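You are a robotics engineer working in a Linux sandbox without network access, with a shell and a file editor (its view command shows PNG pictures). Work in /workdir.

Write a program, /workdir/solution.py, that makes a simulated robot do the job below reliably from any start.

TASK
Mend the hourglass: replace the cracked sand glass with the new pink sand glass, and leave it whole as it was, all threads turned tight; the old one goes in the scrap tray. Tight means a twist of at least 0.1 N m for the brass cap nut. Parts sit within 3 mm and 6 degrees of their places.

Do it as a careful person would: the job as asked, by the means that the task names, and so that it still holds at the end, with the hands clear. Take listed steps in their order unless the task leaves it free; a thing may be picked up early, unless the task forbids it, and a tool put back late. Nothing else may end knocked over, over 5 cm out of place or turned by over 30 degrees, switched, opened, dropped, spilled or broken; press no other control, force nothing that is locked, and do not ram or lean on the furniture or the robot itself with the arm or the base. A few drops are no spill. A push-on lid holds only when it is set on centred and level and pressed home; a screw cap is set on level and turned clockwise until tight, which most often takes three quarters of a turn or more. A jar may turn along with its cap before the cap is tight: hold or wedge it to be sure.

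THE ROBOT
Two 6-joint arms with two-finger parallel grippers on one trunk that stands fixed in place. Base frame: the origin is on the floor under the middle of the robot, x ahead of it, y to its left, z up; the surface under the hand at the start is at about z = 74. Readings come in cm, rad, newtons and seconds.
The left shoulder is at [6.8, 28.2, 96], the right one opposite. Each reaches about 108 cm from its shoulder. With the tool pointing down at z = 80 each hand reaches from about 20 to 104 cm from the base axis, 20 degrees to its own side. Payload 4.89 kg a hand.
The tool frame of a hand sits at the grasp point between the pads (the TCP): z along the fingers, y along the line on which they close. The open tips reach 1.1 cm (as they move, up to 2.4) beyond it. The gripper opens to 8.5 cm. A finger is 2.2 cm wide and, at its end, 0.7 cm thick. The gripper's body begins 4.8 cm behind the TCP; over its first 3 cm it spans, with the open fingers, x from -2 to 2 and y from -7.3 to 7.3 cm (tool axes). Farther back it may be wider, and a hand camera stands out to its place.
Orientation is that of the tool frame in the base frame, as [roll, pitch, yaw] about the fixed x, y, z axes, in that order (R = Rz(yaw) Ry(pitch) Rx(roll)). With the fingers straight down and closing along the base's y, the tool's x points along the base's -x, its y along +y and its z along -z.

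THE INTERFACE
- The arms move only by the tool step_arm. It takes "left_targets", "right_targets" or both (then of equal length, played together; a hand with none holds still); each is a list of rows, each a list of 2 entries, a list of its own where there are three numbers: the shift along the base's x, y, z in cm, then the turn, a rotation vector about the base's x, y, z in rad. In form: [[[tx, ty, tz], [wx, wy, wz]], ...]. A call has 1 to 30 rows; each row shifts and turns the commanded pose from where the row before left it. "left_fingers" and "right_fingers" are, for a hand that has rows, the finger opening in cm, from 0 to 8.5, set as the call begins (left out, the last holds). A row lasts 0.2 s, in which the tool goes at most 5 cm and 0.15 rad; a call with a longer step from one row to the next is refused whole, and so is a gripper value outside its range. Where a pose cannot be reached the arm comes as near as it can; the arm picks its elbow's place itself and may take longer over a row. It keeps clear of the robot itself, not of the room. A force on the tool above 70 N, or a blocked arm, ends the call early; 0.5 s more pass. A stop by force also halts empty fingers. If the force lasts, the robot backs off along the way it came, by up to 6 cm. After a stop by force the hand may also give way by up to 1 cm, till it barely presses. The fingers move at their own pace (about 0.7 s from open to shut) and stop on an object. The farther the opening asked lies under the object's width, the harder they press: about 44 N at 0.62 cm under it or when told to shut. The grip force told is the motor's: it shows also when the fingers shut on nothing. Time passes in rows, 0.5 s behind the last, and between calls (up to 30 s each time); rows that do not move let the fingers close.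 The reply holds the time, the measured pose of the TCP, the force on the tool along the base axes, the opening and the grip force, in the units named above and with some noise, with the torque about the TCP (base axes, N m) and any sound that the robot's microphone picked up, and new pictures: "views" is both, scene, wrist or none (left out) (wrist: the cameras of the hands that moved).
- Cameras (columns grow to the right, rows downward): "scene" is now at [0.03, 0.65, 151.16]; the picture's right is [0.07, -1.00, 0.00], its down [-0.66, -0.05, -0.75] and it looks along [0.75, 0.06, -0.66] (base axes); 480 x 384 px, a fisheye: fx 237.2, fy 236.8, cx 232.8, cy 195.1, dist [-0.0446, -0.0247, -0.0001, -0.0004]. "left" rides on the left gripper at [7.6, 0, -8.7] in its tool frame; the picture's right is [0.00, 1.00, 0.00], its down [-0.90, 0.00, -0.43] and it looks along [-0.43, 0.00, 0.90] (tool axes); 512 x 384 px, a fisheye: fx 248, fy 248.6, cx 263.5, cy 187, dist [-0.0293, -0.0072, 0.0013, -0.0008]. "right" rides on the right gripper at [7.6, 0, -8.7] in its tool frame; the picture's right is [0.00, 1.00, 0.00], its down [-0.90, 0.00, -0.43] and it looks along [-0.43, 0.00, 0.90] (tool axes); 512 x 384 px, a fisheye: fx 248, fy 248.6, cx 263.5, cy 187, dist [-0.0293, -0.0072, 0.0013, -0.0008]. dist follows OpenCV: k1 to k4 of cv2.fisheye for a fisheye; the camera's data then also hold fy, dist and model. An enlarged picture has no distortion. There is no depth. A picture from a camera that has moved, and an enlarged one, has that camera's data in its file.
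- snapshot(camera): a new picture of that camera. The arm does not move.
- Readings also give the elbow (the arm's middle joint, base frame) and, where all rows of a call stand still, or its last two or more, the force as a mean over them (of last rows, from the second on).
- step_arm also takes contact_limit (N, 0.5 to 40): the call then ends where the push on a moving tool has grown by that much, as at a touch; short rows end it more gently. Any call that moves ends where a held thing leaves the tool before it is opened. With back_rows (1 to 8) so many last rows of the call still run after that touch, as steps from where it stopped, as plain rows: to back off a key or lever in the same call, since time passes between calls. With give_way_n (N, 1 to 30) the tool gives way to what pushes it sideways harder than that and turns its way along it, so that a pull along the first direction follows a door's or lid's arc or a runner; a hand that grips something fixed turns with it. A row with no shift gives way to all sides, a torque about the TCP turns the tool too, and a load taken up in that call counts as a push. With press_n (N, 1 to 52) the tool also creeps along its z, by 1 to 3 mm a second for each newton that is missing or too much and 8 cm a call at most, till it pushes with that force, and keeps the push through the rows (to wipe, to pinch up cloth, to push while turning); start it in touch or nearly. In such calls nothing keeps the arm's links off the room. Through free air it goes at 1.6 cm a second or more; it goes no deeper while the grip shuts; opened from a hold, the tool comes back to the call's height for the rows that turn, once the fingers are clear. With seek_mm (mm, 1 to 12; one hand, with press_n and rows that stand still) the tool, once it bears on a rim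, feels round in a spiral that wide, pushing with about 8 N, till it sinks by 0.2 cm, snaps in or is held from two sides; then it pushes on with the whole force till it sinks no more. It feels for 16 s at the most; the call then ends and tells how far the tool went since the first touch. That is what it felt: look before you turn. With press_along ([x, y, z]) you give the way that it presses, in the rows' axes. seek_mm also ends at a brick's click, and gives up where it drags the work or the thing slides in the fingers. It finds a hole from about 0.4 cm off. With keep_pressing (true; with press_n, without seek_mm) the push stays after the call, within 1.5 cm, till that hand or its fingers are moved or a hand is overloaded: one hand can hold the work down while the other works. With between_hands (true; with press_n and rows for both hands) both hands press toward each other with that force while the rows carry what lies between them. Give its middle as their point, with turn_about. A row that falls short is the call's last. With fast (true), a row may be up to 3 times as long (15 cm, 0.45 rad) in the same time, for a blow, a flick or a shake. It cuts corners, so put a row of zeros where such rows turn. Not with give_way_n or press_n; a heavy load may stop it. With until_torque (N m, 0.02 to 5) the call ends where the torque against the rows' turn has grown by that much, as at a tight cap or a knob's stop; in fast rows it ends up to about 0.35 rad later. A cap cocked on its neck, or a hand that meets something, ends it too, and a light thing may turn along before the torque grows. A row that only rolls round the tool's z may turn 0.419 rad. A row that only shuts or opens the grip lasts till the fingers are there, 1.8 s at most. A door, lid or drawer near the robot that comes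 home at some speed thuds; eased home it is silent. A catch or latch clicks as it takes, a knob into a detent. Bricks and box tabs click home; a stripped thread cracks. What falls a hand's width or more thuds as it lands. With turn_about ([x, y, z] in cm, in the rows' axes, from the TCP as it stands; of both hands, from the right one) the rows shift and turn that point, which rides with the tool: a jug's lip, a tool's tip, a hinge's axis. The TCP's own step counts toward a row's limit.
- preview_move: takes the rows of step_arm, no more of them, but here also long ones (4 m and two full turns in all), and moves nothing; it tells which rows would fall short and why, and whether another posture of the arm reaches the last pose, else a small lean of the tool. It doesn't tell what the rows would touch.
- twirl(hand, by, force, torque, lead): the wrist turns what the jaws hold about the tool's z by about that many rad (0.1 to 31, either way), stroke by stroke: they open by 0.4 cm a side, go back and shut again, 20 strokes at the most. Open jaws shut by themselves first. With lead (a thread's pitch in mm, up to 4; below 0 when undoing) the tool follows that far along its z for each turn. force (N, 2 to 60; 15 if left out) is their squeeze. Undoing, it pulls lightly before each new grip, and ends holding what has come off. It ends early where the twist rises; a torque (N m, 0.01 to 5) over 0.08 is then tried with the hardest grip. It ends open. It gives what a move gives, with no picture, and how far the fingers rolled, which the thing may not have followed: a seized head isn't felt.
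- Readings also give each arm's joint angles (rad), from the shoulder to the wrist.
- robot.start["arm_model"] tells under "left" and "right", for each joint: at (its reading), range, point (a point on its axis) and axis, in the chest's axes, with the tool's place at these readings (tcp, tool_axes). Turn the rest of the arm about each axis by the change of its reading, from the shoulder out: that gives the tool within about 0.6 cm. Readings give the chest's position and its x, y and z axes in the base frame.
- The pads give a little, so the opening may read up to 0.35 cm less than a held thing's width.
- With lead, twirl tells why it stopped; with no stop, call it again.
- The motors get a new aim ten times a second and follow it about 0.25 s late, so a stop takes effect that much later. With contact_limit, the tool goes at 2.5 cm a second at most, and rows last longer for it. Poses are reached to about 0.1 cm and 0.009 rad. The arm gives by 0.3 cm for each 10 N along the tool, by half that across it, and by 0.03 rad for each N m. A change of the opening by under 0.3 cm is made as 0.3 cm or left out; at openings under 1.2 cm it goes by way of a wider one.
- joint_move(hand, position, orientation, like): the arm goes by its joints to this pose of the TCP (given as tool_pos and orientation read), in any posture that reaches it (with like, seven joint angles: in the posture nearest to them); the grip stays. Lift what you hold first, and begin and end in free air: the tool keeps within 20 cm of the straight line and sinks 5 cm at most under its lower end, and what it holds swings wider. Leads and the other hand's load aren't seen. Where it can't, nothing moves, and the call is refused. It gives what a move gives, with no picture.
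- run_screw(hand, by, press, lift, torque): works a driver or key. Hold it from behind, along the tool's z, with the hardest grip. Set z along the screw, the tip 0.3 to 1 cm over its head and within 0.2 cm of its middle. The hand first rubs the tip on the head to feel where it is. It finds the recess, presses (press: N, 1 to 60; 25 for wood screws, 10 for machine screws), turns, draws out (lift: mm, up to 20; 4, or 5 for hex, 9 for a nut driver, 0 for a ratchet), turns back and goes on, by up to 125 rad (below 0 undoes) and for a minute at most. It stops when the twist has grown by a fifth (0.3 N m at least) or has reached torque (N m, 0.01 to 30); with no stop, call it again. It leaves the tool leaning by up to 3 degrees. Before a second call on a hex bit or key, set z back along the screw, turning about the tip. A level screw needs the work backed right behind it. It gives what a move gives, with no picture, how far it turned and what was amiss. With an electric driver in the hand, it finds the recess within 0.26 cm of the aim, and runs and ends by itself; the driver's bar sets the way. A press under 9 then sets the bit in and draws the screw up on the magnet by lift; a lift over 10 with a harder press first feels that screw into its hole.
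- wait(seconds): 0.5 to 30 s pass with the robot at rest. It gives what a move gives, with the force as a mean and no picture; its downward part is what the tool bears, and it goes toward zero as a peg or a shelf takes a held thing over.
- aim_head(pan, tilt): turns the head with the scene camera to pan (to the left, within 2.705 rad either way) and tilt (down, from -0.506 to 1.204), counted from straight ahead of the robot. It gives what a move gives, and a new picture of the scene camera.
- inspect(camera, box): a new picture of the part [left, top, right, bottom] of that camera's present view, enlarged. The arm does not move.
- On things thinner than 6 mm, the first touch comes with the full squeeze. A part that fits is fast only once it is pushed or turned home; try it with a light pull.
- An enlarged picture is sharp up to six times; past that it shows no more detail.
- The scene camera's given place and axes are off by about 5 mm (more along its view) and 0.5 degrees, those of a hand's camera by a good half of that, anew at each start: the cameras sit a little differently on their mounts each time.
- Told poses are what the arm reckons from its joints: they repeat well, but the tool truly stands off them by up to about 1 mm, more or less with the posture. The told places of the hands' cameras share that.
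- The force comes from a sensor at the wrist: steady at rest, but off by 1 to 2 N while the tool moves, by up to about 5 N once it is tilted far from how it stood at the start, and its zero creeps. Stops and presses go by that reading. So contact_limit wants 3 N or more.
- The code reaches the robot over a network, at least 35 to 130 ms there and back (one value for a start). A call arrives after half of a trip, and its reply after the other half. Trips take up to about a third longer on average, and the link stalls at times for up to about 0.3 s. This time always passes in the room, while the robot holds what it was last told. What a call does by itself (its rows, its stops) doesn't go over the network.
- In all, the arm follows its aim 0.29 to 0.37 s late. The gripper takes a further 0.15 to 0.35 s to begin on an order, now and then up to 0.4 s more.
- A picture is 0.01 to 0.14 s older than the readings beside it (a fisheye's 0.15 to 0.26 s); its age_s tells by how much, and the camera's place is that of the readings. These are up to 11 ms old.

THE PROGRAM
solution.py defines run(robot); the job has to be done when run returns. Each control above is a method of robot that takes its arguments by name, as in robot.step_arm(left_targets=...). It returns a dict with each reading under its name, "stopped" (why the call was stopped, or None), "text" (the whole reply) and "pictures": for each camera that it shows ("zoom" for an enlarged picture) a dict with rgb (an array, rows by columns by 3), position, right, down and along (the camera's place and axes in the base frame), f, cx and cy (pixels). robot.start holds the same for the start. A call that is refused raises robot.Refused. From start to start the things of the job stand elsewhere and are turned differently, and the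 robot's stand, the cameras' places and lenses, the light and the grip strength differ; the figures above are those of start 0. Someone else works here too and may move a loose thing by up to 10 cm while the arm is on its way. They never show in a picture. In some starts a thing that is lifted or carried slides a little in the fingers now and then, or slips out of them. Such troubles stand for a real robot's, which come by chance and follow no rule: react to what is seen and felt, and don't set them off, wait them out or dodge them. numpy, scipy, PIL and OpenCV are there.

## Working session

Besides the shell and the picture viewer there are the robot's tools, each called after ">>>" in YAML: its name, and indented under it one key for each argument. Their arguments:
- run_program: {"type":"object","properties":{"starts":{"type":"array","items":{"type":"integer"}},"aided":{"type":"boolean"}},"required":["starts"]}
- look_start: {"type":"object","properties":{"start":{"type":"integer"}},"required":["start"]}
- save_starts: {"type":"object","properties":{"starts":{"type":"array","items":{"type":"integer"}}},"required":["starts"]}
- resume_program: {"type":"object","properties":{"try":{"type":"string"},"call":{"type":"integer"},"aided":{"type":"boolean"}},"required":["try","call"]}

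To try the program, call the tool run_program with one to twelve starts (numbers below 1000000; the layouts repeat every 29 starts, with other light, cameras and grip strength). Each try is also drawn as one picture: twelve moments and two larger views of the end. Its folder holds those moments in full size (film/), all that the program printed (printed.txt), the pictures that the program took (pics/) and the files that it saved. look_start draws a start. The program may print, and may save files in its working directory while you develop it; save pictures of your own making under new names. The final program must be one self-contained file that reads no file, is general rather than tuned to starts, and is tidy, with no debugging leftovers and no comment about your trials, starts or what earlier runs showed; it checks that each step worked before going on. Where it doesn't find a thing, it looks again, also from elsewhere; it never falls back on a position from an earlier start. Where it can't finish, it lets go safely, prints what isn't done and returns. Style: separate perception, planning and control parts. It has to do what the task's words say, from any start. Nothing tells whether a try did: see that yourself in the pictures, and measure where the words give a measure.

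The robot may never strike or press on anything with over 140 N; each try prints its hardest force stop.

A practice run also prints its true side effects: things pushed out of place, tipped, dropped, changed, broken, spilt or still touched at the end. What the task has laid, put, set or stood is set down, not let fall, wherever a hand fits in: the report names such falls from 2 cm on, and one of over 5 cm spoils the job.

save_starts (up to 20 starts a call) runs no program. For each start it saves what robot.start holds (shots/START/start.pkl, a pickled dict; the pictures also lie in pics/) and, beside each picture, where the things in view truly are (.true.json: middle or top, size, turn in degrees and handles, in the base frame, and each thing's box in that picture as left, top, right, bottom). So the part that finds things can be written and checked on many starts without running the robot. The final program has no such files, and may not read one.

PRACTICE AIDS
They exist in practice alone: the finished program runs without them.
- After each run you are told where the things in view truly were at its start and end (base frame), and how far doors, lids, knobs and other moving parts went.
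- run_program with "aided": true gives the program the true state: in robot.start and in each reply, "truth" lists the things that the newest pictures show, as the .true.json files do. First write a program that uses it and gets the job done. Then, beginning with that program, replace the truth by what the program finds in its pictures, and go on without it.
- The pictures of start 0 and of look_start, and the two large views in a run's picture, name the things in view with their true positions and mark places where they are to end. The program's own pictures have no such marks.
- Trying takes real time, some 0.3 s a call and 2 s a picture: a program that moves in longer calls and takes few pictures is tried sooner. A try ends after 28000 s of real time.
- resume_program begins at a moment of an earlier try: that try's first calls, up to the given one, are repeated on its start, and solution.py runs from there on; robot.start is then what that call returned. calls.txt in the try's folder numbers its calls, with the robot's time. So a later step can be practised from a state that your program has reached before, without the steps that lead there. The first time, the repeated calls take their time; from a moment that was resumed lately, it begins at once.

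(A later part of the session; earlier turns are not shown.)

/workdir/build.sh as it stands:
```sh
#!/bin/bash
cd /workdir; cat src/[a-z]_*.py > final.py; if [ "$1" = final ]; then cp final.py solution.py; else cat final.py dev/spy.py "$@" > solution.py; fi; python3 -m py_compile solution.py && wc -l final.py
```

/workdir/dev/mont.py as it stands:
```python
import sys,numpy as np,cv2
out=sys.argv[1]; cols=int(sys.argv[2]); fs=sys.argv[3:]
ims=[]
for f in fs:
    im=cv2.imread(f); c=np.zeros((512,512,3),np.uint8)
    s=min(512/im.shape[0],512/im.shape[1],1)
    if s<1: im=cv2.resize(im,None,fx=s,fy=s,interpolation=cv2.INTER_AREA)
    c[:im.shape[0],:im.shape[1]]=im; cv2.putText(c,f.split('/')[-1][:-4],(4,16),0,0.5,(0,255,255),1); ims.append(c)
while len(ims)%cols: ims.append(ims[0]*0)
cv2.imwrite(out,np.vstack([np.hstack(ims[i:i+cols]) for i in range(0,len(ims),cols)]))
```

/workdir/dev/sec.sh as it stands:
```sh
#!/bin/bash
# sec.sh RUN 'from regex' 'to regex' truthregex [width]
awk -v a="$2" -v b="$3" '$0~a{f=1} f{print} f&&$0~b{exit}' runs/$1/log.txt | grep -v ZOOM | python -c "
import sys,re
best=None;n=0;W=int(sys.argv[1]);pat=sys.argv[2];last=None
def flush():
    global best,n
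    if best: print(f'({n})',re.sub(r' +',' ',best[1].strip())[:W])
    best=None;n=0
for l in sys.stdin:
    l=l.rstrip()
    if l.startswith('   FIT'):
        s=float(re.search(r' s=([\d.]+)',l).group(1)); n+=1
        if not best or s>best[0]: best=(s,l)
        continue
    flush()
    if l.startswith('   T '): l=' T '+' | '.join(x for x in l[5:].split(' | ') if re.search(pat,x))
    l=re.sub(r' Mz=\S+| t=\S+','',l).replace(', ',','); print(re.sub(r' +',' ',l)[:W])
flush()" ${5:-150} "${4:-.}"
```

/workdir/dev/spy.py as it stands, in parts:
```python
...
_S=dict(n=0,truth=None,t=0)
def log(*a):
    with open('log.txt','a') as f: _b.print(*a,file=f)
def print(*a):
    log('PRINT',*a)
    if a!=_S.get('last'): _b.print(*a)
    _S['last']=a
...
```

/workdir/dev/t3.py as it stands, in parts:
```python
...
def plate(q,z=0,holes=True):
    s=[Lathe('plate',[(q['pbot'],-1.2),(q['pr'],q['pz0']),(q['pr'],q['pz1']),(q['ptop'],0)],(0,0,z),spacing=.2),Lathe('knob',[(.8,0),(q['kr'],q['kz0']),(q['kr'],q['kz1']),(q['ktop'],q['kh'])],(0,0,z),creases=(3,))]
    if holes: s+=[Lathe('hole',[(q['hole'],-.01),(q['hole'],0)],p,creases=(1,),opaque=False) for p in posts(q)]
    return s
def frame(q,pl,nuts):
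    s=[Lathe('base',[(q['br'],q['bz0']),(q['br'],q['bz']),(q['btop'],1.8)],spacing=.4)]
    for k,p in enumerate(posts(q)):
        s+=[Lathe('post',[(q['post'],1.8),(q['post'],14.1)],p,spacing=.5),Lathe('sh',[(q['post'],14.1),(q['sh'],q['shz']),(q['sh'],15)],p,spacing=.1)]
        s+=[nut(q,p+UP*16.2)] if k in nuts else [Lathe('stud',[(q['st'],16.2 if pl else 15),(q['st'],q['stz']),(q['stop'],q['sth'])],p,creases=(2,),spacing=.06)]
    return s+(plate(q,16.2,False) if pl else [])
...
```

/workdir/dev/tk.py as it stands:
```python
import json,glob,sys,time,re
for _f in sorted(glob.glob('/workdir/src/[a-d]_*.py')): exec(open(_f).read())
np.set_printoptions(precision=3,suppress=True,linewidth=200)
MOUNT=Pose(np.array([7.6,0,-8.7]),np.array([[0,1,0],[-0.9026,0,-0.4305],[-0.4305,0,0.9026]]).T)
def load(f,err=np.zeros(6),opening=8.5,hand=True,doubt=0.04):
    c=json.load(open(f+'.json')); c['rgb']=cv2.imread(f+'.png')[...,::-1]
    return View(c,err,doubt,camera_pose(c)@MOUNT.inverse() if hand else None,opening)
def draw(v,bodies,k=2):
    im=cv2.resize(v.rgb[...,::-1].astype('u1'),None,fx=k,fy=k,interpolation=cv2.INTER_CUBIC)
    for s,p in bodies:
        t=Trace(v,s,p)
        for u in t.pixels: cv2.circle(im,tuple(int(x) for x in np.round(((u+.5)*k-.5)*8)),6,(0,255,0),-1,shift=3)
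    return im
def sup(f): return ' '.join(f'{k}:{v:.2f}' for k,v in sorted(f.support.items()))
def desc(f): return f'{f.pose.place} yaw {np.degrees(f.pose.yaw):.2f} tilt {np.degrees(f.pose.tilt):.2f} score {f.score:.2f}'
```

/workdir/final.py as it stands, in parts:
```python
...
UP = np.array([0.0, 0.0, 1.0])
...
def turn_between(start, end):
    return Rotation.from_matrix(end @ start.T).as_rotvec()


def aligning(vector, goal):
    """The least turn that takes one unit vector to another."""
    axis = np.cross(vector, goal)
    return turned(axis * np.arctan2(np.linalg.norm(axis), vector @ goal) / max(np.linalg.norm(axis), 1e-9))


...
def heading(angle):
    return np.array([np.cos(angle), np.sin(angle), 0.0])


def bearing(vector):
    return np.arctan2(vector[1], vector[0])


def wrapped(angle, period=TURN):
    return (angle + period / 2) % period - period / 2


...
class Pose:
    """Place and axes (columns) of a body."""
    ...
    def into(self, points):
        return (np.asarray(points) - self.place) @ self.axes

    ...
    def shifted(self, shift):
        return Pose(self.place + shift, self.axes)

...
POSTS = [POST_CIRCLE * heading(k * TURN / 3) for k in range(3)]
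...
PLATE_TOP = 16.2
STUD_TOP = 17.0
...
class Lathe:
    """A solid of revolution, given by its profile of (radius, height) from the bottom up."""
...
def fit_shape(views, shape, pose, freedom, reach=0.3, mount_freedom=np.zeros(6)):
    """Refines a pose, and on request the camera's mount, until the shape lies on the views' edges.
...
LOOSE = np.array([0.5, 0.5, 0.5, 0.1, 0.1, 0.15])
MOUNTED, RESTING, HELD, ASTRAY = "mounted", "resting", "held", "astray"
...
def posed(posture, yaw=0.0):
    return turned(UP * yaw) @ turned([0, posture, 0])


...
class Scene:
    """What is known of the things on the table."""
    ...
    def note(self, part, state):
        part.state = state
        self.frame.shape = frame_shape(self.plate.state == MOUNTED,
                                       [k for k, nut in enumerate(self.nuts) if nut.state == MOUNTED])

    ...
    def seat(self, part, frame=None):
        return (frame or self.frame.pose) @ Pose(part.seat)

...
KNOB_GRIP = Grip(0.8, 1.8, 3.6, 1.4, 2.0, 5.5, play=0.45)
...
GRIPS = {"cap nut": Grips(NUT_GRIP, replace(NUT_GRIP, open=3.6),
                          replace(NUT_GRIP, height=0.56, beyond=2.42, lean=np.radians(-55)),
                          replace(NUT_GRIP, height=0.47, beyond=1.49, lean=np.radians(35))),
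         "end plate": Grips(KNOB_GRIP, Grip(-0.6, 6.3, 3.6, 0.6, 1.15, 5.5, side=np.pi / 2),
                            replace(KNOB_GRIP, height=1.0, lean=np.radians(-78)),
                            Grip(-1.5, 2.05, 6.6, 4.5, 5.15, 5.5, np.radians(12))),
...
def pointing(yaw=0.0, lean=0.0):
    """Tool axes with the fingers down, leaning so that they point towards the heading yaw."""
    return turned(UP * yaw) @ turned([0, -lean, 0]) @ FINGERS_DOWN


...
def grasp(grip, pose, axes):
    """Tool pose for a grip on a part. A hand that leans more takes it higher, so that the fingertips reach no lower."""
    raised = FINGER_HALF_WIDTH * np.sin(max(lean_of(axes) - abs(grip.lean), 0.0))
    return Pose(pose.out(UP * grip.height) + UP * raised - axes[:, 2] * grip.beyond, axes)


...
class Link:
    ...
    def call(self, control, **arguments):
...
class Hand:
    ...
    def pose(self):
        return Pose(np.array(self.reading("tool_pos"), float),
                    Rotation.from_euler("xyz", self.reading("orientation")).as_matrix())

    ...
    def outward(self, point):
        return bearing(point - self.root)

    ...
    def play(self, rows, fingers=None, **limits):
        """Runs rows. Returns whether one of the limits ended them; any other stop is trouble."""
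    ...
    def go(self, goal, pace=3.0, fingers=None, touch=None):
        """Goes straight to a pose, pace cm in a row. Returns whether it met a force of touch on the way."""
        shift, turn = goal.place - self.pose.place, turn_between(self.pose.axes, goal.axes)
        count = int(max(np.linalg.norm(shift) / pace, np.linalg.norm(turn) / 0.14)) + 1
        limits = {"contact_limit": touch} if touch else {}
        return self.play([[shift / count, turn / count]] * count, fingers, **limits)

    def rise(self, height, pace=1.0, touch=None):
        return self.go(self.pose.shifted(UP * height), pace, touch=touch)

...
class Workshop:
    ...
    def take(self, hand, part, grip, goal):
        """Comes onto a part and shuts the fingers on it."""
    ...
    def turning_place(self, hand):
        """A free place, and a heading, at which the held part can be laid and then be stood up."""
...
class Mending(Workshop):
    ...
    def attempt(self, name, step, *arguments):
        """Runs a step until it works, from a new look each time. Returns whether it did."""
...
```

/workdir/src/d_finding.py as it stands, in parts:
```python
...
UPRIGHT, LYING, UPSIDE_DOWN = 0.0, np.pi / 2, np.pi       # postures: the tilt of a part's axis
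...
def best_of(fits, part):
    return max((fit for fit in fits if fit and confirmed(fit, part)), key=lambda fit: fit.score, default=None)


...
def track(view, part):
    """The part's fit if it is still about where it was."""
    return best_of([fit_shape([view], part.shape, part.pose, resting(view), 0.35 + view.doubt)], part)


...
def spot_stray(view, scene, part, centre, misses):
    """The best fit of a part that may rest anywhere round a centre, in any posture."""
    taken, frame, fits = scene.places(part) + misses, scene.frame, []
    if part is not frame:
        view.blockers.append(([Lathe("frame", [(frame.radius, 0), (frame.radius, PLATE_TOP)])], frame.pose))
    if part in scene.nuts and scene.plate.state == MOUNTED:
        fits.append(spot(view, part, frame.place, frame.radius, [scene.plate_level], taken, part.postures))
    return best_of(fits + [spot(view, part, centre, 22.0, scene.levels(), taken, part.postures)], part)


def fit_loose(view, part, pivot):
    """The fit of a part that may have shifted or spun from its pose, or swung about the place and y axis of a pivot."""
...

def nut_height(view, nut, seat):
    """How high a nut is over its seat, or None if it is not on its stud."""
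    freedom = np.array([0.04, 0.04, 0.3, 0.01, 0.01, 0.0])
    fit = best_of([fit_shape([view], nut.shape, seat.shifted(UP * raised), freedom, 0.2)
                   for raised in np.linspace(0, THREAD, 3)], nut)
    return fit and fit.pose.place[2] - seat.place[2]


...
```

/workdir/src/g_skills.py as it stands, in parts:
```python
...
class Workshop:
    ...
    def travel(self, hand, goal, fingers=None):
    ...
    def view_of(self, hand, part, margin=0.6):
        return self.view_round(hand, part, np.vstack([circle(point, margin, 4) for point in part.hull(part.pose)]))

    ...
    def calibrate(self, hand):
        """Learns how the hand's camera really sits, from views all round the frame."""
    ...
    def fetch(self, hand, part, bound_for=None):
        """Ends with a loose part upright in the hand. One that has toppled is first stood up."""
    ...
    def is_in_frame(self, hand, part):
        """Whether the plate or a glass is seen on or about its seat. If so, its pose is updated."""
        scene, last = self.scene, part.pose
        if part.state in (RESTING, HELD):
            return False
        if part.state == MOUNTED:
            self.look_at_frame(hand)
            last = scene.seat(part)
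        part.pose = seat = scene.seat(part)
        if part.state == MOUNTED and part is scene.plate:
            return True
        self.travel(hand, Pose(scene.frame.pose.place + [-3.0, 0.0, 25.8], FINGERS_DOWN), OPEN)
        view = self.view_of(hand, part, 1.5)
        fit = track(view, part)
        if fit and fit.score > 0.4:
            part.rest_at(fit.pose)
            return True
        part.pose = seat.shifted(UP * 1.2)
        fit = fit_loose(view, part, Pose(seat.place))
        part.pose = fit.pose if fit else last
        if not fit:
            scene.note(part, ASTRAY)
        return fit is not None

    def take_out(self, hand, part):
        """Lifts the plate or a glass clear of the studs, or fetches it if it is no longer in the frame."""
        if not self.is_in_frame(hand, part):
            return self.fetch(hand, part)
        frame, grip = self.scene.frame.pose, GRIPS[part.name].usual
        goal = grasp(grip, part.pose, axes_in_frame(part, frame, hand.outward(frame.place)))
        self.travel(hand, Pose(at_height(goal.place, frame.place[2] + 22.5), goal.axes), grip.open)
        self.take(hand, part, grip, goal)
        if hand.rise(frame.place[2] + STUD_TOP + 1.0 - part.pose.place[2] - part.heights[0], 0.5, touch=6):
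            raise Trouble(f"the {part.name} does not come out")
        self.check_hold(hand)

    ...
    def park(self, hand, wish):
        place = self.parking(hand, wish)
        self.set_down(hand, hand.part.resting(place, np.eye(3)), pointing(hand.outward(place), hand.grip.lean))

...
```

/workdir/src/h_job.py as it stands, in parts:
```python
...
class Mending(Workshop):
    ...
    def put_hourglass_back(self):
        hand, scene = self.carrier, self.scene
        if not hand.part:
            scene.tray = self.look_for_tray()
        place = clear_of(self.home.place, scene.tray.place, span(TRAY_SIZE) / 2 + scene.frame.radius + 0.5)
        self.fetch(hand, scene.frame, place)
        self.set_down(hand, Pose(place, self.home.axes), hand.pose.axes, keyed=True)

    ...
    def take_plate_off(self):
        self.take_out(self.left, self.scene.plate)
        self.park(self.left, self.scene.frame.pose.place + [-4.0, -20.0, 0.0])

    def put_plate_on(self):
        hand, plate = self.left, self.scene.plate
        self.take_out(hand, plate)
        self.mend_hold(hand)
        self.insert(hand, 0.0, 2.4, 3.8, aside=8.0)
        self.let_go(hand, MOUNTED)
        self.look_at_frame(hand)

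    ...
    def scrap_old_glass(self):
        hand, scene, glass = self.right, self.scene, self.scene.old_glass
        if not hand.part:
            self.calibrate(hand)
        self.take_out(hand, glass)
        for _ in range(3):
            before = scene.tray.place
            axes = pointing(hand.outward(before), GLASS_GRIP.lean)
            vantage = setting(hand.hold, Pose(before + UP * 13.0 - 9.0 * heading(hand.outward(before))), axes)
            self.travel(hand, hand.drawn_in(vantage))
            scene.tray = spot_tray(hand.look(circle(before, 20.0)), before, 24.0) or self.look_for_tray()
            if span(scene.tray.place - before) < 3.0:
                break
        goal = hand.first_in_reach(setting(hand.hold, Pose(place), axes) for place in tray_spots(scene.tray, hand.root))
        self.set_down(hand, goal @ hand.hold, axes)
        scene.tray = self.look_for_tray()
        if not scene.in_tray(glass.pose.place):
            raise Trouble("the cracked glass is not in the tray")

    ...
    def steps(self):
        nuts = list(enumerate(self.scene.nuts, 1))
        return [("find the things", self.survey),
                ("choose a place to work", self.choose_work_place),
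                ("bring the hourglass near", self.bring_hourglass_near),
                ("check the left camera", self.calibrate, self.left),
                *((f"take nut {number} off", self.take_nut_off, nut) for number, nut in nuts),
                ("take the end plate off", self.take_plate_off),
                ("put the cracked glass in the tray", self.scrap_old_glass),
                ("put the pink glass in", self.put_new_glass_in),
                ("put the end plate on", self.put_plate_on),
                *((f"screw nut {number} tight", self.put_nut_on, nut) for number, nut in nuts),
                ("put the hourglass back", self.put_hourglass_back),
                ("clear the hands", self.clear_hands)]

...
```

View /workdir/tmp/m.png

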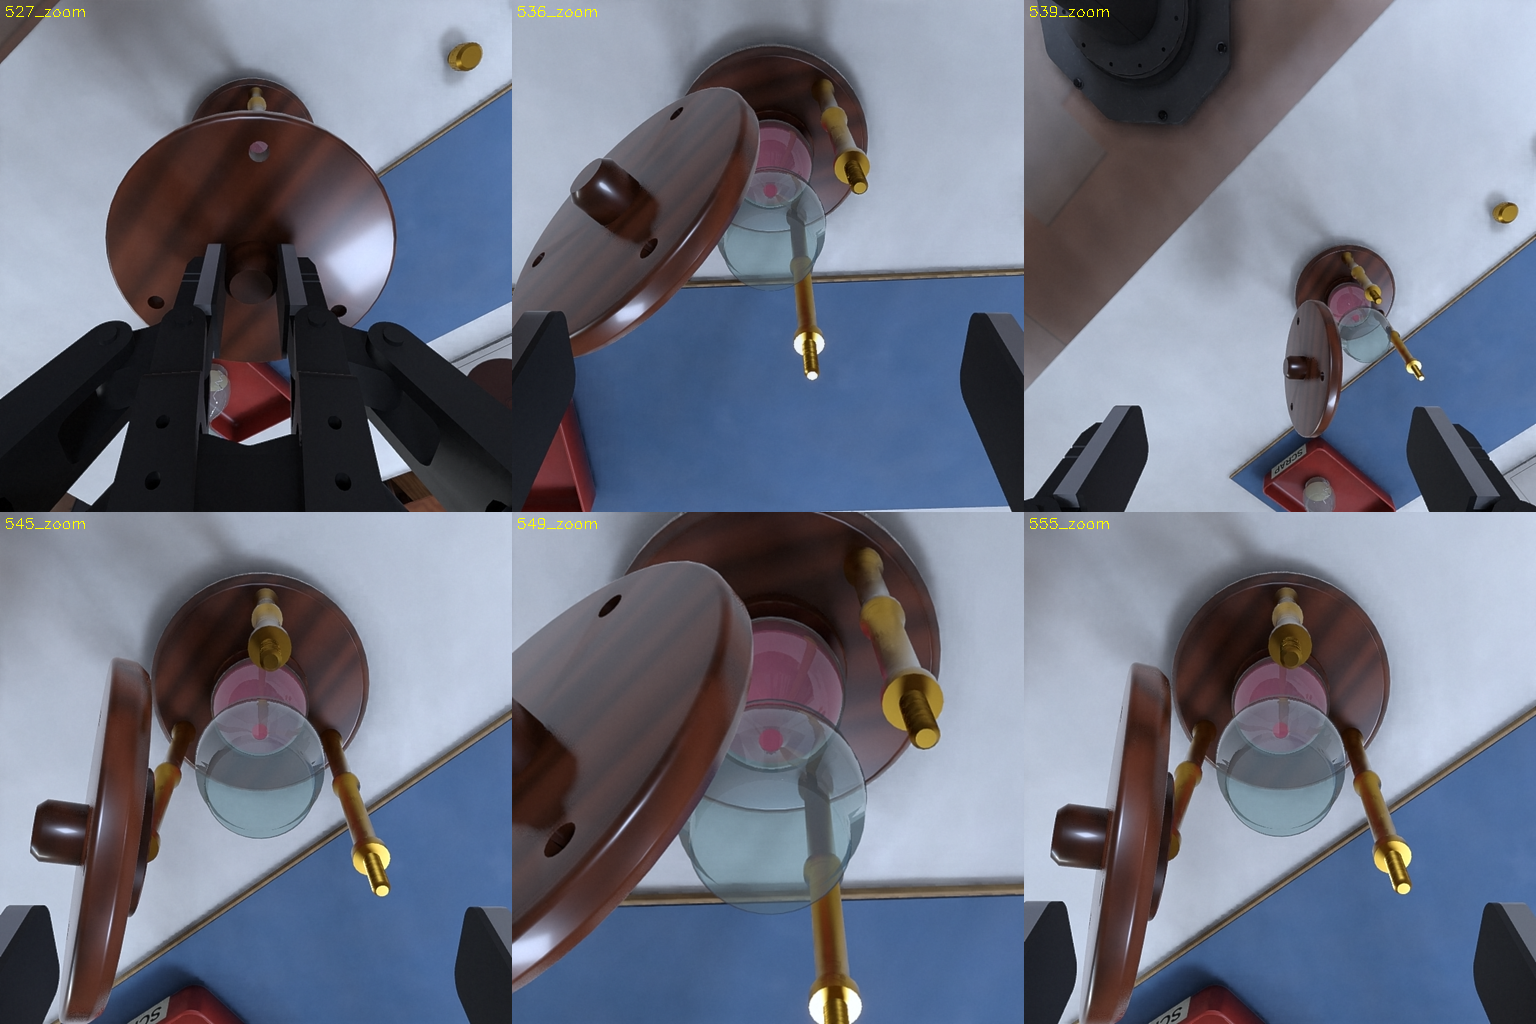

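```bash
cd /workdir && cat dev/sc_common.py - > dev/sc4.py <<'E'
def _tru(j,h,word):
    j.link.call('inspect',camera='scene',box=[150,130,330,290])
    return [(x['centre'],x.get('tilt'),x.get('yaw')) for x in _S['truth'] if word in x['name'] and 'centre' in x]
def scenario(j,steps):
    import os
    r=np.random.default_rng(int.from_bytes(os.urandom(4),'big'))
    h=j.left; s=j.scene; n=s.plate; f=s.frame.pose
    goal=grasp(KNOB_GRIP,s.seat(n),pointing(h.outward(f.place)))
    n.pose=s.seat(n); h.go(goal.shifted(UP*5),2,3.6); j.take(h,n,KNOB_GRIP,goal); h.rise(3.9)
    d=r.uniform(2,10); a=np.radians(r.uniform(-140,-60)); h.go(h.pose.shifted(heading(a)*d),2)
    try: h.play([[heading(a)*2,np.zeros(3)]]*4,2.8)
    except Trouble as t: pass
    j.link.call('wait',seconds=3)
    print(round(d,1),round(np.degrees(a)),_tru(j,h,'plate'))
E
python dev/res.py 025_start12 11 dev/sc4.py
```

```text
1792 final.py
screw nut 1 tight call 470
```

>>> resume_program:
  try: "025_start12"
  call: 470
  aided: true

```text
start 12: the program ran to its end; ended at 776 s after 9 calls; force stops 0; side effects: none; picture: runs/033_start12/film.png
truly, at the start (base frame, cm): hourglass frame middle [82.5, -1.7, 83.2], turned -88.0 degrees; pink sand glass middle [87.9, 11.6, 81.2], turned -88.0 degrees; hourglass end plate middle [82.5, -1.7, 90.7], turned -88.0 degrees; brass cap nut middle [87.2, -1.5, 91.9], turned -88.0 degrees; brass cap nut middle [80.0, 2.3, 91.9], turned -88.0 degrees; brass cap nut middle [80.3, -5.8, 91.9], turned -88.0 degrees; cracked sand glass middle [82.5, -1.7, 83.0], turned -88.0 degrees; scrap tray top [86.3, -21.5, 75.1], turned -88.0 degrees
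truly, at the end (base frame, cm): hourglass frame middle [63.3, -0.3, 82.5], turned -70.0 degrees; pink sand glass middle [63.3, -0.3, 82.3], turned -107.0 degrees; hourglass end plate middle [71.8, -12.3, 75.7], turned -178.0 degrees; brass cap nut middle [67.1, 31.5, 75.0], turned -152.0 degrees; brass cap nut middle [65.6, 25.0, 75.0], turned -159.0 degrees; brass cap nut middle [67.6, 18.5, 75.0], turned -143.0 degrees; cracked sand glass middle [84.9, -22.5, 81.6], turned -136.0 degrees; scrap tray top [86.9, -21.9, 75.1], turned -88.0 degrees; scrap tray middle [86.9, -21.9, 76.2], turned -88.0 degrees; blue work board middle [85.5, -1.5, 74.3], turned -88.0 degrees
5.1 -66 [([71.8, -12.3, 75.7], 180, -178.0)]
```

>>> resume_program:
  try: "025_start12"
  call: 470
  aided: true

```text
start 12: the program ran to its end; ended at 776 s after 9 calls; force stops 0; side effects: none; picture: runs/034_start12/film.png
truly, at the start (base frame, cm): hourglass frame middle [82.5, -1.7, 83.2], turned -88.0 degrees; pink sand glass middle [87.9, 11.6, 81.2], turned -88.0 degrees; hourglass end plate middle [82.5, -1.7, 90.7], turned -88.0 degrees; brass cap nut middle [87.2, -1.5, 91.9], turned -88.0 degrees; brass cap nut middle [80.0, 2.3, 91.9], turned -88.0 degrees; brass cap nut middle [80.3, -5.8, 91.9], turned -88.0 degrees; cracked sand glass middle [82.5, -1.7, 83.0], turned -88.0 degrees; scrap tray top [86.3, -21.5, 75.1], turned -88.0 degrees
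truly, at the end (base frame, cm): hourglass frame middle [63.3, -0.3, 82.5], turned -70.0 degrees; pink sand glass middle [63.3, -0.3, 82.3], turned -107.0 degrees; hourglass end plate middle [58.9, -18.1, 75.7], turned 39.0 degrees; brass cap nut middle [67.1, 31.5, 75.0], turned -152.0 degrees; brass cap nut middle [65.6, 25.0, 75.0], turned -159.0 degrees; brass cap nut middle [67.6, 18.5, 75.0], turned -143.0 degrees; cracked sand glass middle [84.7, -22.4, 81.6], turned -135.0 degrees; scrap tray top [86.3, -21.5, 75.1], turned -88.0 degrees; scrap tray middle [86.3, -21.5, 76.2], turned -88.0 degrees; blue work board middle [85.5, -1.5, 74.3], turned -88.0 degrees
6.7 -101 [([58.9, -18.1, 75.7], 180, 39.0)]
```

>>> resume_program:
  try: "025_start12"
  call: 470
  aided: true

```text
start 12: the program ran to its end; ended at 776 s after 9 calls; force stops 0; side effects: hourglass lid on the floor; picture: runs/035_start12/film.png
truly, at the start (base frame, cm): hourglass frame middle [82.5, -1.7, 83.2], turned -88.0 degrees; pink sand glass middle [87.9, 11.6, 81.2], turned -88.0 degrees; hourglass end plate middle [82.5, -1.7, 90.7], turned -88.0 degrees; brass cap nut middle [87.2, -1.5, 91.9], turned -88.0 degrees; brass cap nut middle [80.0, 2.3, 91.9], turned -88.0 degrees; brass cap nut middle [80.3, -5.8, 91.9], turned -88.0 degrees; cracked sand glass middle [82.5, -1.7, 83.0], turned -88.0 degrees; scrap tray top [86.3, -21.5, 75.1], turned -88.0 degrees
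truly, at the end (base frame, cm): hourglass frame middle [63.3, -0.3, 82.5], turned -70.0 degrees; pink sand glass middle [63.3, -0.3, 82.3], turned -107.0 degrees; hourglass end plate middle [25.8, -7.1, 3.1], turned -104.0 degrees; brass cap nut middle [67.1, 31.5, 75.0], turned -152.0 degrees; brass cap nut middle [65.6, 25.0, 75.0], turned -159.0 degrees; brass cap nut middle [67.6, 18.5, 75.0], turned -143.0 degrees; cracked sand glass middle [84.7, -22.4, 81.6], turned -135.0 degrees; scrap tray top [86.3, -21.5, 75.1], turned -88.0 degrees; blue work board middle [85.5, -1.5, 74.3], turned -88.0 degrees; scrap tray middle [86.3, -21.5, 76.2], turned -88.0 degrees
3.6 -129 [([25.8, -7.1, 3.1], 150, -104.0)]
```

>>> resume_program:
  try: "025_start12"
  call: 470
  aided: true

```text
start 12: the program ran to its end; ended at 776 s after 9 calls; force stops 0; side effects: none; picture: runs/036_start12/film.png
truly, at the start (base frame, cm): hourglass frame middle [82.5, -1.7, 83.2], turned -88.0 degrees; pink sand glass middle [87.9, 11.6, 81.2], turned -88.0 degrees; hourglass end plate middle [82.5, -1.7, 90.7], turned -88.0 degrees; brass cap nut middle [87.2, -1.5, 91.9], turned -88.0 degrees; brass cap nut middle [80.0, 2.3, 91.9], turned -88.0 degrees; brass cap nut middle [80.3, -5.8, 91.9], turned -88.0 degrees; cracked sand glass middle [82.5, -1.7, 83.0], turned -88.0 degrees; scrap tray top [86.3, -21.5, 75.1], turned -88.0 degrees
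truly, at the end (base frame, cm): hourglass frame middle [63.3, -0.3, 82.5], turned -70.0 degrees; pink sand glass middle [63.3, -0.3, 82.3], turned -107.0 degrees; hourglass end plate middle [63.9, -6.1, 89.3], turned -109.0 degrees; brass cap nut middle [67.1, 31.5, 75.0], turned -152.0 degrees; brass cap nut middle [65.6, 25.0, 75.0], turned -159.0 degrees; brass cap nut middle [67.6, 18.5, 75.0], turned -143.0 degrees; cracked sand glass middle [84.7, -22.4, 81.6], turned -135.0 degrees; scrap tray top [86.3, -21.5, 75.1], turned -88.0 degrees; scrap tray middle [86.3, -21.5, 76.2], turned -88.0 degrees; blue work board middle [85.5, -1.5, 74.3], turned -88.0 degrees
4.1 -88 [([63.9, -6.1, 89.3], 79, -109.0)]
```

```bash
cd /workdir && grep -n "^\[1[0-9]\]\|^\[2[01]\]" runs/032_start12/log.txt | grep ZOOM; cat runs/032_start12/pics/536_zoom.json | head -c 600; echo; cat > dev/p2.py <<'E'
exec(open('/workdir/dev/tk.py').read())
import pickle
d=pickle.load(open('runs/025_start12/state_11.pkl','rb')); e=d['hands']['left'][0]
sc=Scene(d['level']); sc.frame.pose=Pose(*d['parts'][0][1])
for n in sc.nuts: sc.note(n,ASTRAY)
sc.note(sc.plate,ASTRAY); P=sc.plate; F=sc.frame.pose
def hooked(frame):
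    for post,side in product(POSTS,np.arange(-6,7)*0.25):
        axes=posed(1.36,frame.yaw+bearing(post)+side)
        yield Pose(frame.out(post+UP*STUD_TOP)-axes@[-2.0,0,-1.6],axes)
ims=[]
for k in (536,539,545,549):
    v=load(f'runs/032_start12/pics/{k}_zoom',e); t=time.time()
    fits=sorted((fit_shape([v],P.round_pieces,p,LOOSE,0.8) for p in hooked(F)),key=lambda f:-f.score*(f.points>50))
    for f in fits[:4]: print(k,desc(f),f.points,np.degrees(bearing(f.pose.axes[:,2])).round(),sup(f))
    print(time.time()-t); f=fits[0]; a=f.pose.axes[:,2]
    print('stud in plate axes',[Pose(f.pose.place,posed(f.pose.tilt,bearing(a))).into(F.out(p+UP*STUD_TOP)) for p in POSTS][2])
    cv2.imwrite(f'/tmp/a{k}.png',draw(v,[(P.shape,f.pose)],1))
E
python dev/p2.py; python dev/mont.py tmp/m.png 4 /tmp/a536.png /tmp/a539.png /tmp/a545.png /tmp/a549.png
```

```text
17:[11] view_round.look.enlarge ZOOM {'camera': 'left', 'box': [126, 67, 404, 345]}
30:[20] view_round.look.enlarge ZOOM {'camera': 'left', 'box': [165, 101, 361, 297]}
{"position": [52.56, -0.33, 108.5], "right": [0.0029, 1.0, 0.0022], "down": [0.9039, -0.0036, 0.4279], "along": [0.4279, 0.0007, -0.9039], "f": 561.8, "cx": 257.4, "cy": 220.8, "age_s": 0.214}
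536 [60.833 -5.907 89.328] yaw -141.96 tilt 77.64 score 0.64 231 -141.0 knob:0.44 plate:0.78
536 [60.832 -5.906 89.331] yaw -148.37 tilt 77.64 score 0.63 230 -141.0 knob:0.43 plate:0.77
536 [61.405 -6.524 89.461] yaw -131.15 tilt 79.37 score 0.17 215 -134.0 knob:0.17 plate:0.18
536 [57.822  2.943 89.489] yaw 167.55 tilt 75.41 score 0.14 270 167.0 knob:0.06 plate:0.18
1.7307066917419434
stud in plate axes [-2.061  0.26  -1.455]
539 [60.743 -5.878 89.461] yaw -148.44 tilt 77.95 score 0.65 279 -141.0 knob:0.50 plate:0.72
539 [60.782 -5.907 89.391] yaw -141.91 tilt 77.83 score 0.64 278 -141.0 knob:0.51 plate:0.70
539 [61.292 -6.654 89.358] yaw -132.64 tilt 79.09 score 0.30 270 -137.0 knob:0.23 plate:0.34
539 [57.947  1.447 89.179] yaw -130.97 tilt 79.76 score 0.25 276 -128.0 knob:0.14 plate:0.30
1.4568183422088623
stud in plate axes [-1.935  0.339 -1.545]
545 [60.868 -5.997 89.211] yaw -142.03 tilt 77.41 score 0.69 272 -142.0 knob:0.68 plate:0.70 ring:0.68
545 [60.914 -5.92  89.471] yaw -152.82 tilt 78.34 score 0.27 246 -149.0 knob:0.39 plate:0.18 ring:0.30
545 [64.2   -5.14  89.144] yaw -12.26 tilt 77.16 score 0.17 278 -11.0 knob:0.65 plate:0.29 ring:0.07
545 [61.027 -6.597 89.42 ] yaw -128.65 tilt 78.62 score 0.14 303 -129.0 knob:0.01 plate:0.10 ring:0.18
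1.4907824993133545
stud in plate axes [-2.188  0.163 -1.449]
549 [60.808 -5.889 89.393] yaw -141.88 tilt 77.75 score 0.65 118 -141.0 knob:0.28 plate:0.71
549 [60.639 -5.976 89.541] yaw -149.91 tilt 79.07 score 0.46 113 -143.0 knob:0.26 plate:0.50
549 [61.379 -6.493 89.435] yaw -131.37 tilt 79.54 score 0.14 93 -134.0 plate:0.14
549 [69.146  2.726 89.511] yaw 46.03 tilt 78.20 score 0.13 127 43.0 plate:0.25 ring:0.05
1.2491939067840576
stud in plate axes [-1.996  0.294 -1.48 ]
```

```bash
cd /workdir && rm -rf src_v32 && cp -r src src_v32 && python - <<'E'
def sub(f,*pairs):
    s=open(f).read()
    for a,b in pairs:
        assert s.count(a)==1,(f,a,s.count(a)); s=s.replace(a,b)
    open(f,'w').write(s)
sub('src/d_finding.py',
('''        view.blockers.append(([Lathe("frame", [(frame.radius, 0), (frame.radius, PLATE_TOP)])], frame.pose))
''','''        view.blockers.append(([Lathe("frame", [(frame.radius + 0.6, 0), (frame.radius, PLATE_TOP)])], frame.pose))
'''),
('''def nut_height(view''','''def spot_hanging(view, plate, frame):
    """The fit of the plate if it hangs on a stud by the ring on its underside."""
    hooks = [(frame.out(post + UP * STUD_TOP), posed(1.36, frame.yaw + bearing(post) + side))
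             for post in POSTS for side in np.linspace(-1.5, 1.5, 21)]
    return best_of([fit_shape([view], plate.round_pieces, Pose(stud + axes @ [2.05, 0.0, 1.5], axes), LOOSE, 0.8)
                    for stud, axes in hooks], plate)


def nut_height(view'''))
sub('src/g_skills.py',
('''        view = self.view_of(hand, part, 1.5)
        fit = track(view, part)
        if fit and fit.score > 0.4:''','''        view = self.view_of(hand, part, 0.6 * part.radius)
        fit = track(view, part)
        if fit and fit.score > 0.4:'''),
('''        fit = fit_loose(view, part, Pose(seat.place))
''','''        fit = fit_loose(view, part, Pose(seat.place))
        if part is scene.plate:
            fit = best_of([fit, spot_hanging(view, part, scene.frame.pose)], part)
'''),
('''    def take_out(self, hand, part):
        """Lifts the plate or a glass clear of the studs, or fetches it if it is no longer in the frame."""
        if not self.is_in_frame(hand, part):
            return self.fetch(hand, part)
''','''    def unhook(self, hand, plate):
        """Takes the plate by its rim from the stud on which it hangs."""
        grip, axis, outward = GRIPS[plate.name].from_above, plate.pose.axes[:, 2], hand.outward(plate.place)
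        yaw = outward + wrapped(bearing(axis) + grip.side - outward, np.pi)
        goal = grasp(grip, plate.pose, aligning(heading(bearing(axis)), axis) @ pointing(yaw))
        self.travel(hand, goal.shifted(UP * grip.stand_off), grip.open)
        self.take(hand, plate, grip, goal)
        hand.rise(0.6, 0.2)
        hand.go(hand.pose.shifted(3.0 * axis), 0.5)

    def take_out(self, hand, part):
        """Lifts the plate or a glass clear of the studs, or fetches it if it is no longer in the frame."""
        in_frame = self.is_in_frame(hand, part)
        if in_frame and part.posture == LYING:
            self.unhook(hand, part)
        if not in_frame or hand.part:
            return self.fetch(hand, part)
'''))
sub('src/h_job.py',
('''        self.take_out(self.left, self.scene.plate)
        self.park(self.left, self.scene.frame.pose.place + [-4.0, -20.0, 0.0])
''','''        self.take_out(self.right, self.scene.plate)
        self.park(self.right, self.scene.frame.pose.place + [0.0, -20.0, 0.0])
'''),
('''        hand, plate = self.left, self.scene.plate
''','''        hand, plate = self.right, self.scene.plate
'''),
('''        if not hand.part:
            self.calibrate(hand)
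        self.take_out(hand, glass)
''','''        self.take_out(hand, glass)
'''),
('''                ("take the end plate off", self.take_plate_off),
''','''                ("check the right camera", self.calibrate, self.right),
                ("take the end plate off", self.take_plate_off),
'''))
E
sed -i 's/^for k in (536,539,545,549):/for k in (539,):\n    v=load(f"runs\/032_start12\/pics\/{k}_zoom",e); sc.table=None; f=spot_stray(v,sc,P,np.array([60,-5,74.]),[]); print(f and (desc(f),f.points,sup(f)))\nfor k in ():/' dev/p2.py; python dev/p2.py
```

```text
('[61.702 -4.712 80.71 ] yaw -63.05 tilt 90.00 score 0.52', 123, 'plate:0.62 ring:0.42')
```

```bash
cd /workdir && cat dev/sc_common.py - > dev/sc4.py <<'E'
def _tru(j,h,word):
    j.link.call('inspect',camera='scene',box=[150,130,330,290])
    return [(x['centre'],x.get('tilt'),x.get('yaw')) for x in _S['truth'] if word in x['name'] and 'centre' in x]
def scenario(j,steps):
    s=j.scene; n=s.plate
    for h,d,a in ((j.left,4.1,-88),(j.right,4.5,-95)):
        a=np.radians(a)
        if h is j.left:
            goal=grasp(KNOB_GRIP,s.seat(n),pointing(h.outward(s.frame.place)))
            n.pose=s.seat(n); h.go(goal.shifted(UP*5),2,3.6); j.take(h,n,KNOB_GRIP,goal); h.rise(3.9)
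        else: j.take_out(h,n)
        h.go(h.pose.shifted(heading(a)*d),2)
        try: h.play([[heading(a)*2,np.zeros(3)]]*4,2.8)
        except Trouble as t: pass
        j.link.call('wait',seconds=3)
        print(d,_tru(j,h,'plate'))
        print(j.attempt('off',j.take_plate_off), j.attempt('on',j.put_plate_on),_tru(j,h,'plate'))
E
python dev/res.py 025_start12 11 dev/sc4.py
```

```text
1814 final.py
screw nut 1 tight call 470
```

>>> resume_program:
  try: "025_start12"
  call: 470
  aided: true

```text
start 12: the program crashed; ended at 849 s after 264 calls; force stops 0; side effects: hourglass lid is still touched; picture: runs/037_start12/film.png
truly, at the start (base frame, cm): hourglass frame middle [82.5, -1.7, 83.2], turned -88.0 degrees; pink sand glass middle [87.9, 11.6, 81.2], turned -88.0 degrees; hourglass end plate middle [82.5, -1.7, 90.7], turned -88.0 degrees; brass cap nut middle [87.2, -1.5, 91.9], turned -88.0 degrees; brass cap nut middle [80.0, 2.3, 91.9], turned -88.0 degrees; brass cap nut middle [80.3, -5.8, 91.9], turned -88.0 degrees; cracked sand glass middle [82.5, -1.7, 83.0], turned -88.0 degrees; scrap tray top [86.3, -21.5, 75.1], turned -88.0 degrees
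truly, at the end (base frame, cm): hourglass frame middle [63.3, -0.3, 82.5], turned -70.0 degrees; pink sand glass middle [63.3, -0.3, 82.3], turned -107.0 degrees; hourglass end plate middle [63.9, -9.5, 90.6], turned -155.0 degrees; brass cap nut middle [67.1, 31.5, 75.0], turned -152.0 degrees; brass cap nut middle [65.6, 25.0, 75.0], turned -159.0 degrees; brass cap nut middle [67.6, 18.5, 75.0], turned -143.0 degrees; cracked sand glass middle [84.7, -22.4, 81.6], turned -135.0 degrees; scrap tray top [86.3, -21.5, 75.1], turned -88.0 degrees; blue work board middle [85.5, -1.5, 74.3], turned -88.0 degrees; scrap tray middle [86.3, -21.5, 76.2], turned -88.0 degrees
4.1 [([63.1, -6.6, 89.3], 78, -155.0)]
Trouble in 'off': there is no room to stand the end plate up.
Trouble in 'on': there is no room to stand the end plate up.
False False [([63.9, -9.5, 90.6], 79, -155.0)]
Traceback (most recent call last):
  File "solution.py", line 1902, in run
    scenario(j,steps); log('END',_S['t'],_t.process_time())
    ~~~~~~~~^^^^^^^^^
  File "solution.py", line 1941, in scenario
    else: j.take_out(h,n)
          ~~~~~~~~~~^^^^^
  File "solution.py", line 1375, in take_out
    return self.fetch(hand, part)
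           ~~~~~~~~~~^^^^^^^^^^^^
  File "solution.py", line 1323, in fetch
    self.turn_over(hand)
    ~~~~~~~~~~~~~~^^^^^^
  File "solution.py", line 1452, in turn_over
    place, yaw = self.turning_place(hand)
                 ~~~~~~~~~~~~~~~~~~^^^^^^
  File "solution.py", line 1447, in turning_place
    raise Trouble(f"there is no room to stand the {part.name} up")
<run_path>.Trouble: there is no room to stand the end plate up
```

```bash
cd /workdir; dev/sec.sh 037_start12 'STEP off' 'Trouble' plate 220| cut -c1-220 | awk '!(/preview/ && s++>5)' | head -50; grep -c "preview" runs/037_start12/log.txt; grep preview runs/037_start12/log.txt | cut -d' ' -f2- | sort | uniq -c
```

```text
== STEP off 772.5
[11] travel.cross.go l p=[63.72,-12.41,98.99] tilt=[-2. 6.] q6=-0.047 F=[-0.6,0.2,-0.6] w=2.8 g=0.0
[12] travel.cross.go l p=[45.87,38.01,110.1] tilt=[ 9. -7.] q6=-0.243 F=[-0.5,0.3,-0.3] w=2.8 g=0.1
[13] travel.cross.go r p=[60.13,-0.41,99.95] tilt=[-1. -4.] q6=0.459 F=[0.1,0.1,-0.4] w=8.53 g=0.0
 T plate [63.1,-6.6,89.3] -155.0 78
(96) FIT plate [63.23 -6.84 89.28] yaw -73.4 tilt 78.1 d=[ 0.25 -0.07 -0.05] s=0.60 err= w=8.53 knob:0.50 plate:0.78 ring:0.44
[16] travel.cross.go r p=[62.72,-5.03,100.97] tilt=[ 60. -197.] q6=0.159 F=[-0.1,0.4,-0.2] w=3.65 g=0.0
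[17] unhook.take.go r p=[62.65,-4.95,100.01] tilt=[ 60. -197.] q6=0.161 F=[0.0,0.2,0.0] w=3.65 g=0.1
[18] unhook.take.go r p=[62.64,-5.05,95.53] tilt=[ 58. -198.] q6=0.159 F=[0.0,0.6,0.0] w=3.65 g=0.1
[19] take.close_on.set_fingers r p=[62.65,-5.04,95.54] tilt=[ 60. -195.] q6=0.159 F=[-0.1,0.7,-0.1] w=1.2 g=26.0
[20] unhook.rise.go r p=[62.7,-5.05,96.14] tilt=[ 60. -195.] q6=0.159 F=[0.1,0.2,-1.5] w=1.2 g=25.7
[21] take_out.unhook.go r p=[63.46,-7.85,96.77] tilt=[ 60. -195.] q6=0.115 F=[0.1,0.3,-1.2] w=1.2 g=26.4
 T plate [63.9,-9.5,90.6] -156.0 79
(2) FIT plate [64.12 -9.69 90.41] yaw -73.3 tilt 78.8 d=[ 0.08 -0.04 -0.11] s=0.78 err= w=1.2 knob:0.67 plate:0.78 ring:0.91
 HOLD end plate shift [-0.09 -0.01 0.04] turn [-0.64 0.01 -0.07] at [-0.11 0.02 6.55]
[24] preview right hand would fall short: row 2 (row 2: joint 3 at its en
[25] preview right hand would fall short: row 2 (row 2: joint 3 at its en
[26] preview right hand would fall short: row 2 (row 2: joint 3 at its en
[27] preview right hand would fall short: row 2 (row 2: joint 3 at its en
[28] preview right hand would fall short: row 2 (row 2: joint 3 at its en
[29] preview right hand would fall short: row 2 (row 2: joint 3 at its en
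TB turning_place < turn_over < fetch < take_out < take_plate_off < st
PRINT Trouble in 'off': there is no room to stand the end plate up.
208
    208 preview right hand would fall short: row 2 (row 2: joint 3 at its en
```

```bash
cd /workdir && sed -i "s/log(f\"\[{n}\] preview\",rep\['text'\]\[:60\])/log(f\"[{n}] preview\",np.round(kw.get('left_targets',kw.get('right_targets'))[-1],1).ravel(),rep['text'][:260].replace('\\\\n',' '))/" dev/spy.py && grep -n preview dev/spy.py; cat dev/sc_common.py - > dev/sc5.py <<'E'
def scenario(j,steps):
    for h in (j.left,j.right):
        sg=np.sign(h.root[1])
        for x,y in ((62.7,29.2),(57,29),(52,29),(57,38),(57,20)):
            for sw in (0.3,0,-0.3):
                p=np.array([x,y*sg,81.5]); g=Pose(p,pointing(h.outward(p)-sw*sg,np.radians(-78)))
                r=j.link.call('preview_move',**{h.name+'_targets':[[(p-h.pose.place).tolist(),turn_between(h.pose.axes,g.axes).tolist()]]})['text']
                log(h.name,x,y,sw,r[:250].replace('\n',' '))
E
python dev/res.py 025_start12 11 dev/sc5.py
```

```text
29:            elif name=='preview_move' and 'short' in rep['text']: log(f"[{n}] preview",np.round(kw.get('left_targets',kw.get('right_targets'))[-1],1).ravel(),rep['text'][:260].replace('\n',' '))
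1814 final.py
screw nut 1 tight call 470
```

>>> resume_program:
  try: "025_start12"
  call: 470
  aided: true

```text
start 12: the program ran to its end; ended at 763 s after 30 calls; force stops 0; side effects: none; picture: runs/038_start12/film.png
truly, at the start (base frame, cm): hourglass frame middle [82.5, -1.7, 83.2], turned -88.0 degrees; pink sand glass middle [87.9, 11.6, 81.2], turned -88.0 degrees; hourglass end plate middle [82.5, -1.7, 90.7], turned -88.0 degrees; brass cap nut middle [87.2, -1.5, 91.9], turned -88.0 degrees; brass cap nut middle [80.0, 2.3, 91.9], turned -88.0 degrees; brass cap nut middle [80.3, -5.8, 91.9], turned -88.0 degrees; cracked sand glass middle [82.5, -1.7, 83.0], turned -88.0 degrees; scrap tray top [86.3, -21.5, 75.1], turned -88.0 degrees
truly, at the end (base frame, cm): hourglass frame middle [63.3, -0.3, 82.5], turned -70.0 degrees; pink sand glass middle [63.3, -0.3, 82.3], turned -107.0 degrees; hourglass end plate middle [63.3, -0.3, 90.0], turned -70.0 degrees; brass cap nut middle [67.1, 31.5, 75.0], turned -152.0 degrees; brass cap nut middle [65.6, 25.0, 75.0], turned -159.0 degrees; brass cap nut middle [67.6, 18.5, 75.0], turned -143.0 degrees; cracked sand glass middle [84.7, -22.4, 81.6], turned -135.0 degrees; scrap tray top [86.3, -21.5, 75.1], turned -88.0 degrees; blue work board middle [85.5, -1.5, 74.3], turned -88.0 degrees; scrap tray middle [86.3, -21.5, 76.2], turned -88.0 degrees
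```

```bash
cd /workdir && grep -v "^\[" runs/038_start12/log.txt | cut -c1-230
```

```text
left 62.7 29.2 0.3 every row is in reach
left 62.7 29.2 0 every row is in reach
left 62.7 29.2 -0.3 every row is in reach
left 57 29 0.3 every row is in reach
left 57 29 0 every row is in reach
left 57 29 -0.3 every row is in reach
left 52 29 0.3 every row is in reach
left 52 29 0 every row is in reach
left 52 29 -0.3 every row is in reach
left 57 38 0.3 every row is in reach
left 57 38 0 every row is in reach
left 57 38 -0.3 every row is in reach
left 57 20 0.3 every row is in reach
left 57 20 0 every row is in reach
left 57 20 -0.3 every row is in reach
right 62.7 29.2 0.3 every row is in reach
right 62.7 29.2 0 every row is in reach
right 62.7 29.2 -0.3 every row is in reach
right 57 29 0.3 every row is in reach
right 57 29 0 every row is in reach
right 57 29 -0.3 every row is in reach
right 52 29 0.3 every row is in reach
right 52 29 0 every row is in reach
right 52 29 -0.3 every row is in reach
right 57 38 0.3 every row is in reach
right 57 38 0 every row is in reach
right 57 38 -0.3 every row is in reach
right 57 20 0.3 every row is in reach
right 57 20 0 every row is in reach
right 57 20 -0.3 every row is in reach
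END 0 0.686563185
```

```bash
cd /workdir && cat dev/sc_common.py - > dev/sc5.py <<'E'
def scenario(j,steps):
    h=j.right; P=j.scene.plate
    ax=np.array([-0.28,0.96,-0.2]); ax=posed(np.radians(78),np.radians(-73.3))[:,2]
    j.travel(h,Pose(np.array([63.46,-7.85,96.77]),aligning(heading(bearing(ax)),ax)@pointing(bearing(ax)+np.pi/2)))
    h.part=P; j.scene.note(P,HELD)
    try: print(j.turning_place(h))
    except Trouble as t: print(t)
    h.part=None
E
python dev/res.py 025_start12 11 dev/sc5.py
```

```text
1814 final.py
screw nut 1 tight call 470
```

>>> resume_program:
  try: "025_start12"
  call: 470
  aided: true

```text
start 12: the program ran to its end; ended at 773 s after 20 calls; force stops 0; side effects: none; picture: runs/039_start12/film.png
truly, at the start (base frame, cm): hourglass frame middle [82.5, -1.7, 83.2], turned -88.0 degrees; pink sand glass middle [87.9, 11.6, 81.2], turned -88.0 degrees; hourglass end plate middle [82.5, -1.7, 90.7], turned -88.0 degrees; brass cap nut middle [87.2, -1.5, 91.9], turned -88.0 degrees; brass cap nut middle [80.0, 2.3, 91.9], turned -88.0 degrees; brass cap nut middle [80.3, -5.8, 91.9], turned -88.0 degrees; cracked sand glass middle [82.5, -1.7, 83.0], turned -88.0 degrees; scrap tray top [86.3, -21.5, 75.1], turned -88.0 degrees
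truly, at the end (base frame, cm): hourglass frame middle [63.3, -0.3, 82.5], turned -70.0 degrees; pink sand glass middle [63.3, -0.3, 82.3], turned -107.0 degrees; hourglass end plate middle [63.3, -0.3, 90.0], turned -70.0 degrees; brass cap nut middle [67.1, 31.5, 75.0], turned -152.0 degrees; brass cap nut middle [65.6, 25.0, 75.0], turned -159.0 degrees; brass cap nut middle [67.6, 18.5, 75.0], turned -143.0 degrees; cracked sand glass middle [84.7, -22.4, 81.6], turned -135.0 degrees; scrap tray top [86.3, -21.5, 75.1], turned -88.0 degrees; blue work board middle [85.5, -1.5, 74.3], turned -88.0 degrees; scrap tray middle [86.3, -21.5, 76.2], turned -88.0 degrees
there is no room to stand the end plate up
```

```bash
cd /workdir && head -12 runs/039_start12/log.txt | cut -c1-330
```

```text
[1] travel.cross.go l t=762.4 p=[63.16, -0.3, 98.99] tilt=[6. 4.] q6=-0.185 F=[-0.9, 0.4, -0.6] Mz=-0.02 w=8.53 g=0.0  
[2] travel.cross.go l t=765.4 p=[46.0, 37.92, 110.01] tilt=[-0. -7.] q6=-0.244 F=[-0.8, 0.2, -1.0] Mz=0.01 w=8.53 g=0.0  
[3] travel.cross.go r t=768.9 p=[63.38, -7.96, 99.07] tilt=[  63. -198.] q6=0.119 F=[-0.3, 0.4, -0.7] Mz=0.01 w=5.92 g=0.0  
[4] scenario.travel.go r t=771.3 p=[63.48, -7.77, 96.71] tilt=[  54. -196.] q6=0.119 F=[-0.2, 0.5, -0.1] Mz=0.01 w=5.92 g=0.0  
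[5] preview [ -7.5  31.7 -15.2  -0.8   1.1   0.6] right hand would fall short: row 2 (row 2: joint 3 at its end (1 is at the shoulder); short by 18.5 cm and 0.785 rad; no clear posture reaches the last pose from here)
[6] preview [ -5.3  30.4 -15.2  -0.6   1.2   0.4] right hand would fall short: row 2 (row 2: joint 3 at its end (1 is at the shoulder); short by 18.2 cm and 0.768 rad; no clear posture reaches the last pose from here)
[7] preview [ -3.6  28.5 -15.2  -0.4   1.3   0.1] right hand would fall short: row 2 (row 2: joint 3 at its end (1 is at the shoulder); short by 17.2 cm and 0.716 rad; no clear posture reaches the last pose from here)
[8] preview [-10.8  32.3 -15.2  -1.    1.    0.9] right hand would fall short: row 2 (row 2: joint 3 at its end (1 is at the shoulder); short by 17.1 cm and 0.785 rad; no clear posture reaches the last pose from here)
[9] preview [ -7.5  31.7 -15.2  -0.8   1.1   0.6] right hand would fall short: row 2 (row 2: joint 3 at its end (1 is at the shoulder); short by 18.5 cm and 0.785 rad; no clear posture reaches the last pose from here)
[10] preview [ -5.3  30.4 -15.2  -0.6   1.2   0.4] right hand would fall short: row 2 (row 2: joint 3 at its end (1 is at the shoulder); short by 18.2 cm and 0.768 rad; no clear posture reaches the last pose from here)
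[11] preview [ -3.6  28.5 -15.2  -0.4   1.3   0.1] right hand would fall short: row 2 (row 2: joint 3 at its end (1 is at the shoulder); short by 17.2 cm and 0.716 rad; no clear posture reaches the last pose from here)
[12] preview [-10.8  32.3 -15.2  -1.    1.    0.9] right hand would fall short: row 2 (row 2: joint 3 at its end (1 is at the shoulder); short by 17.1 cm and 0.785 rad; no clear posture reaches the last pose from here)
```

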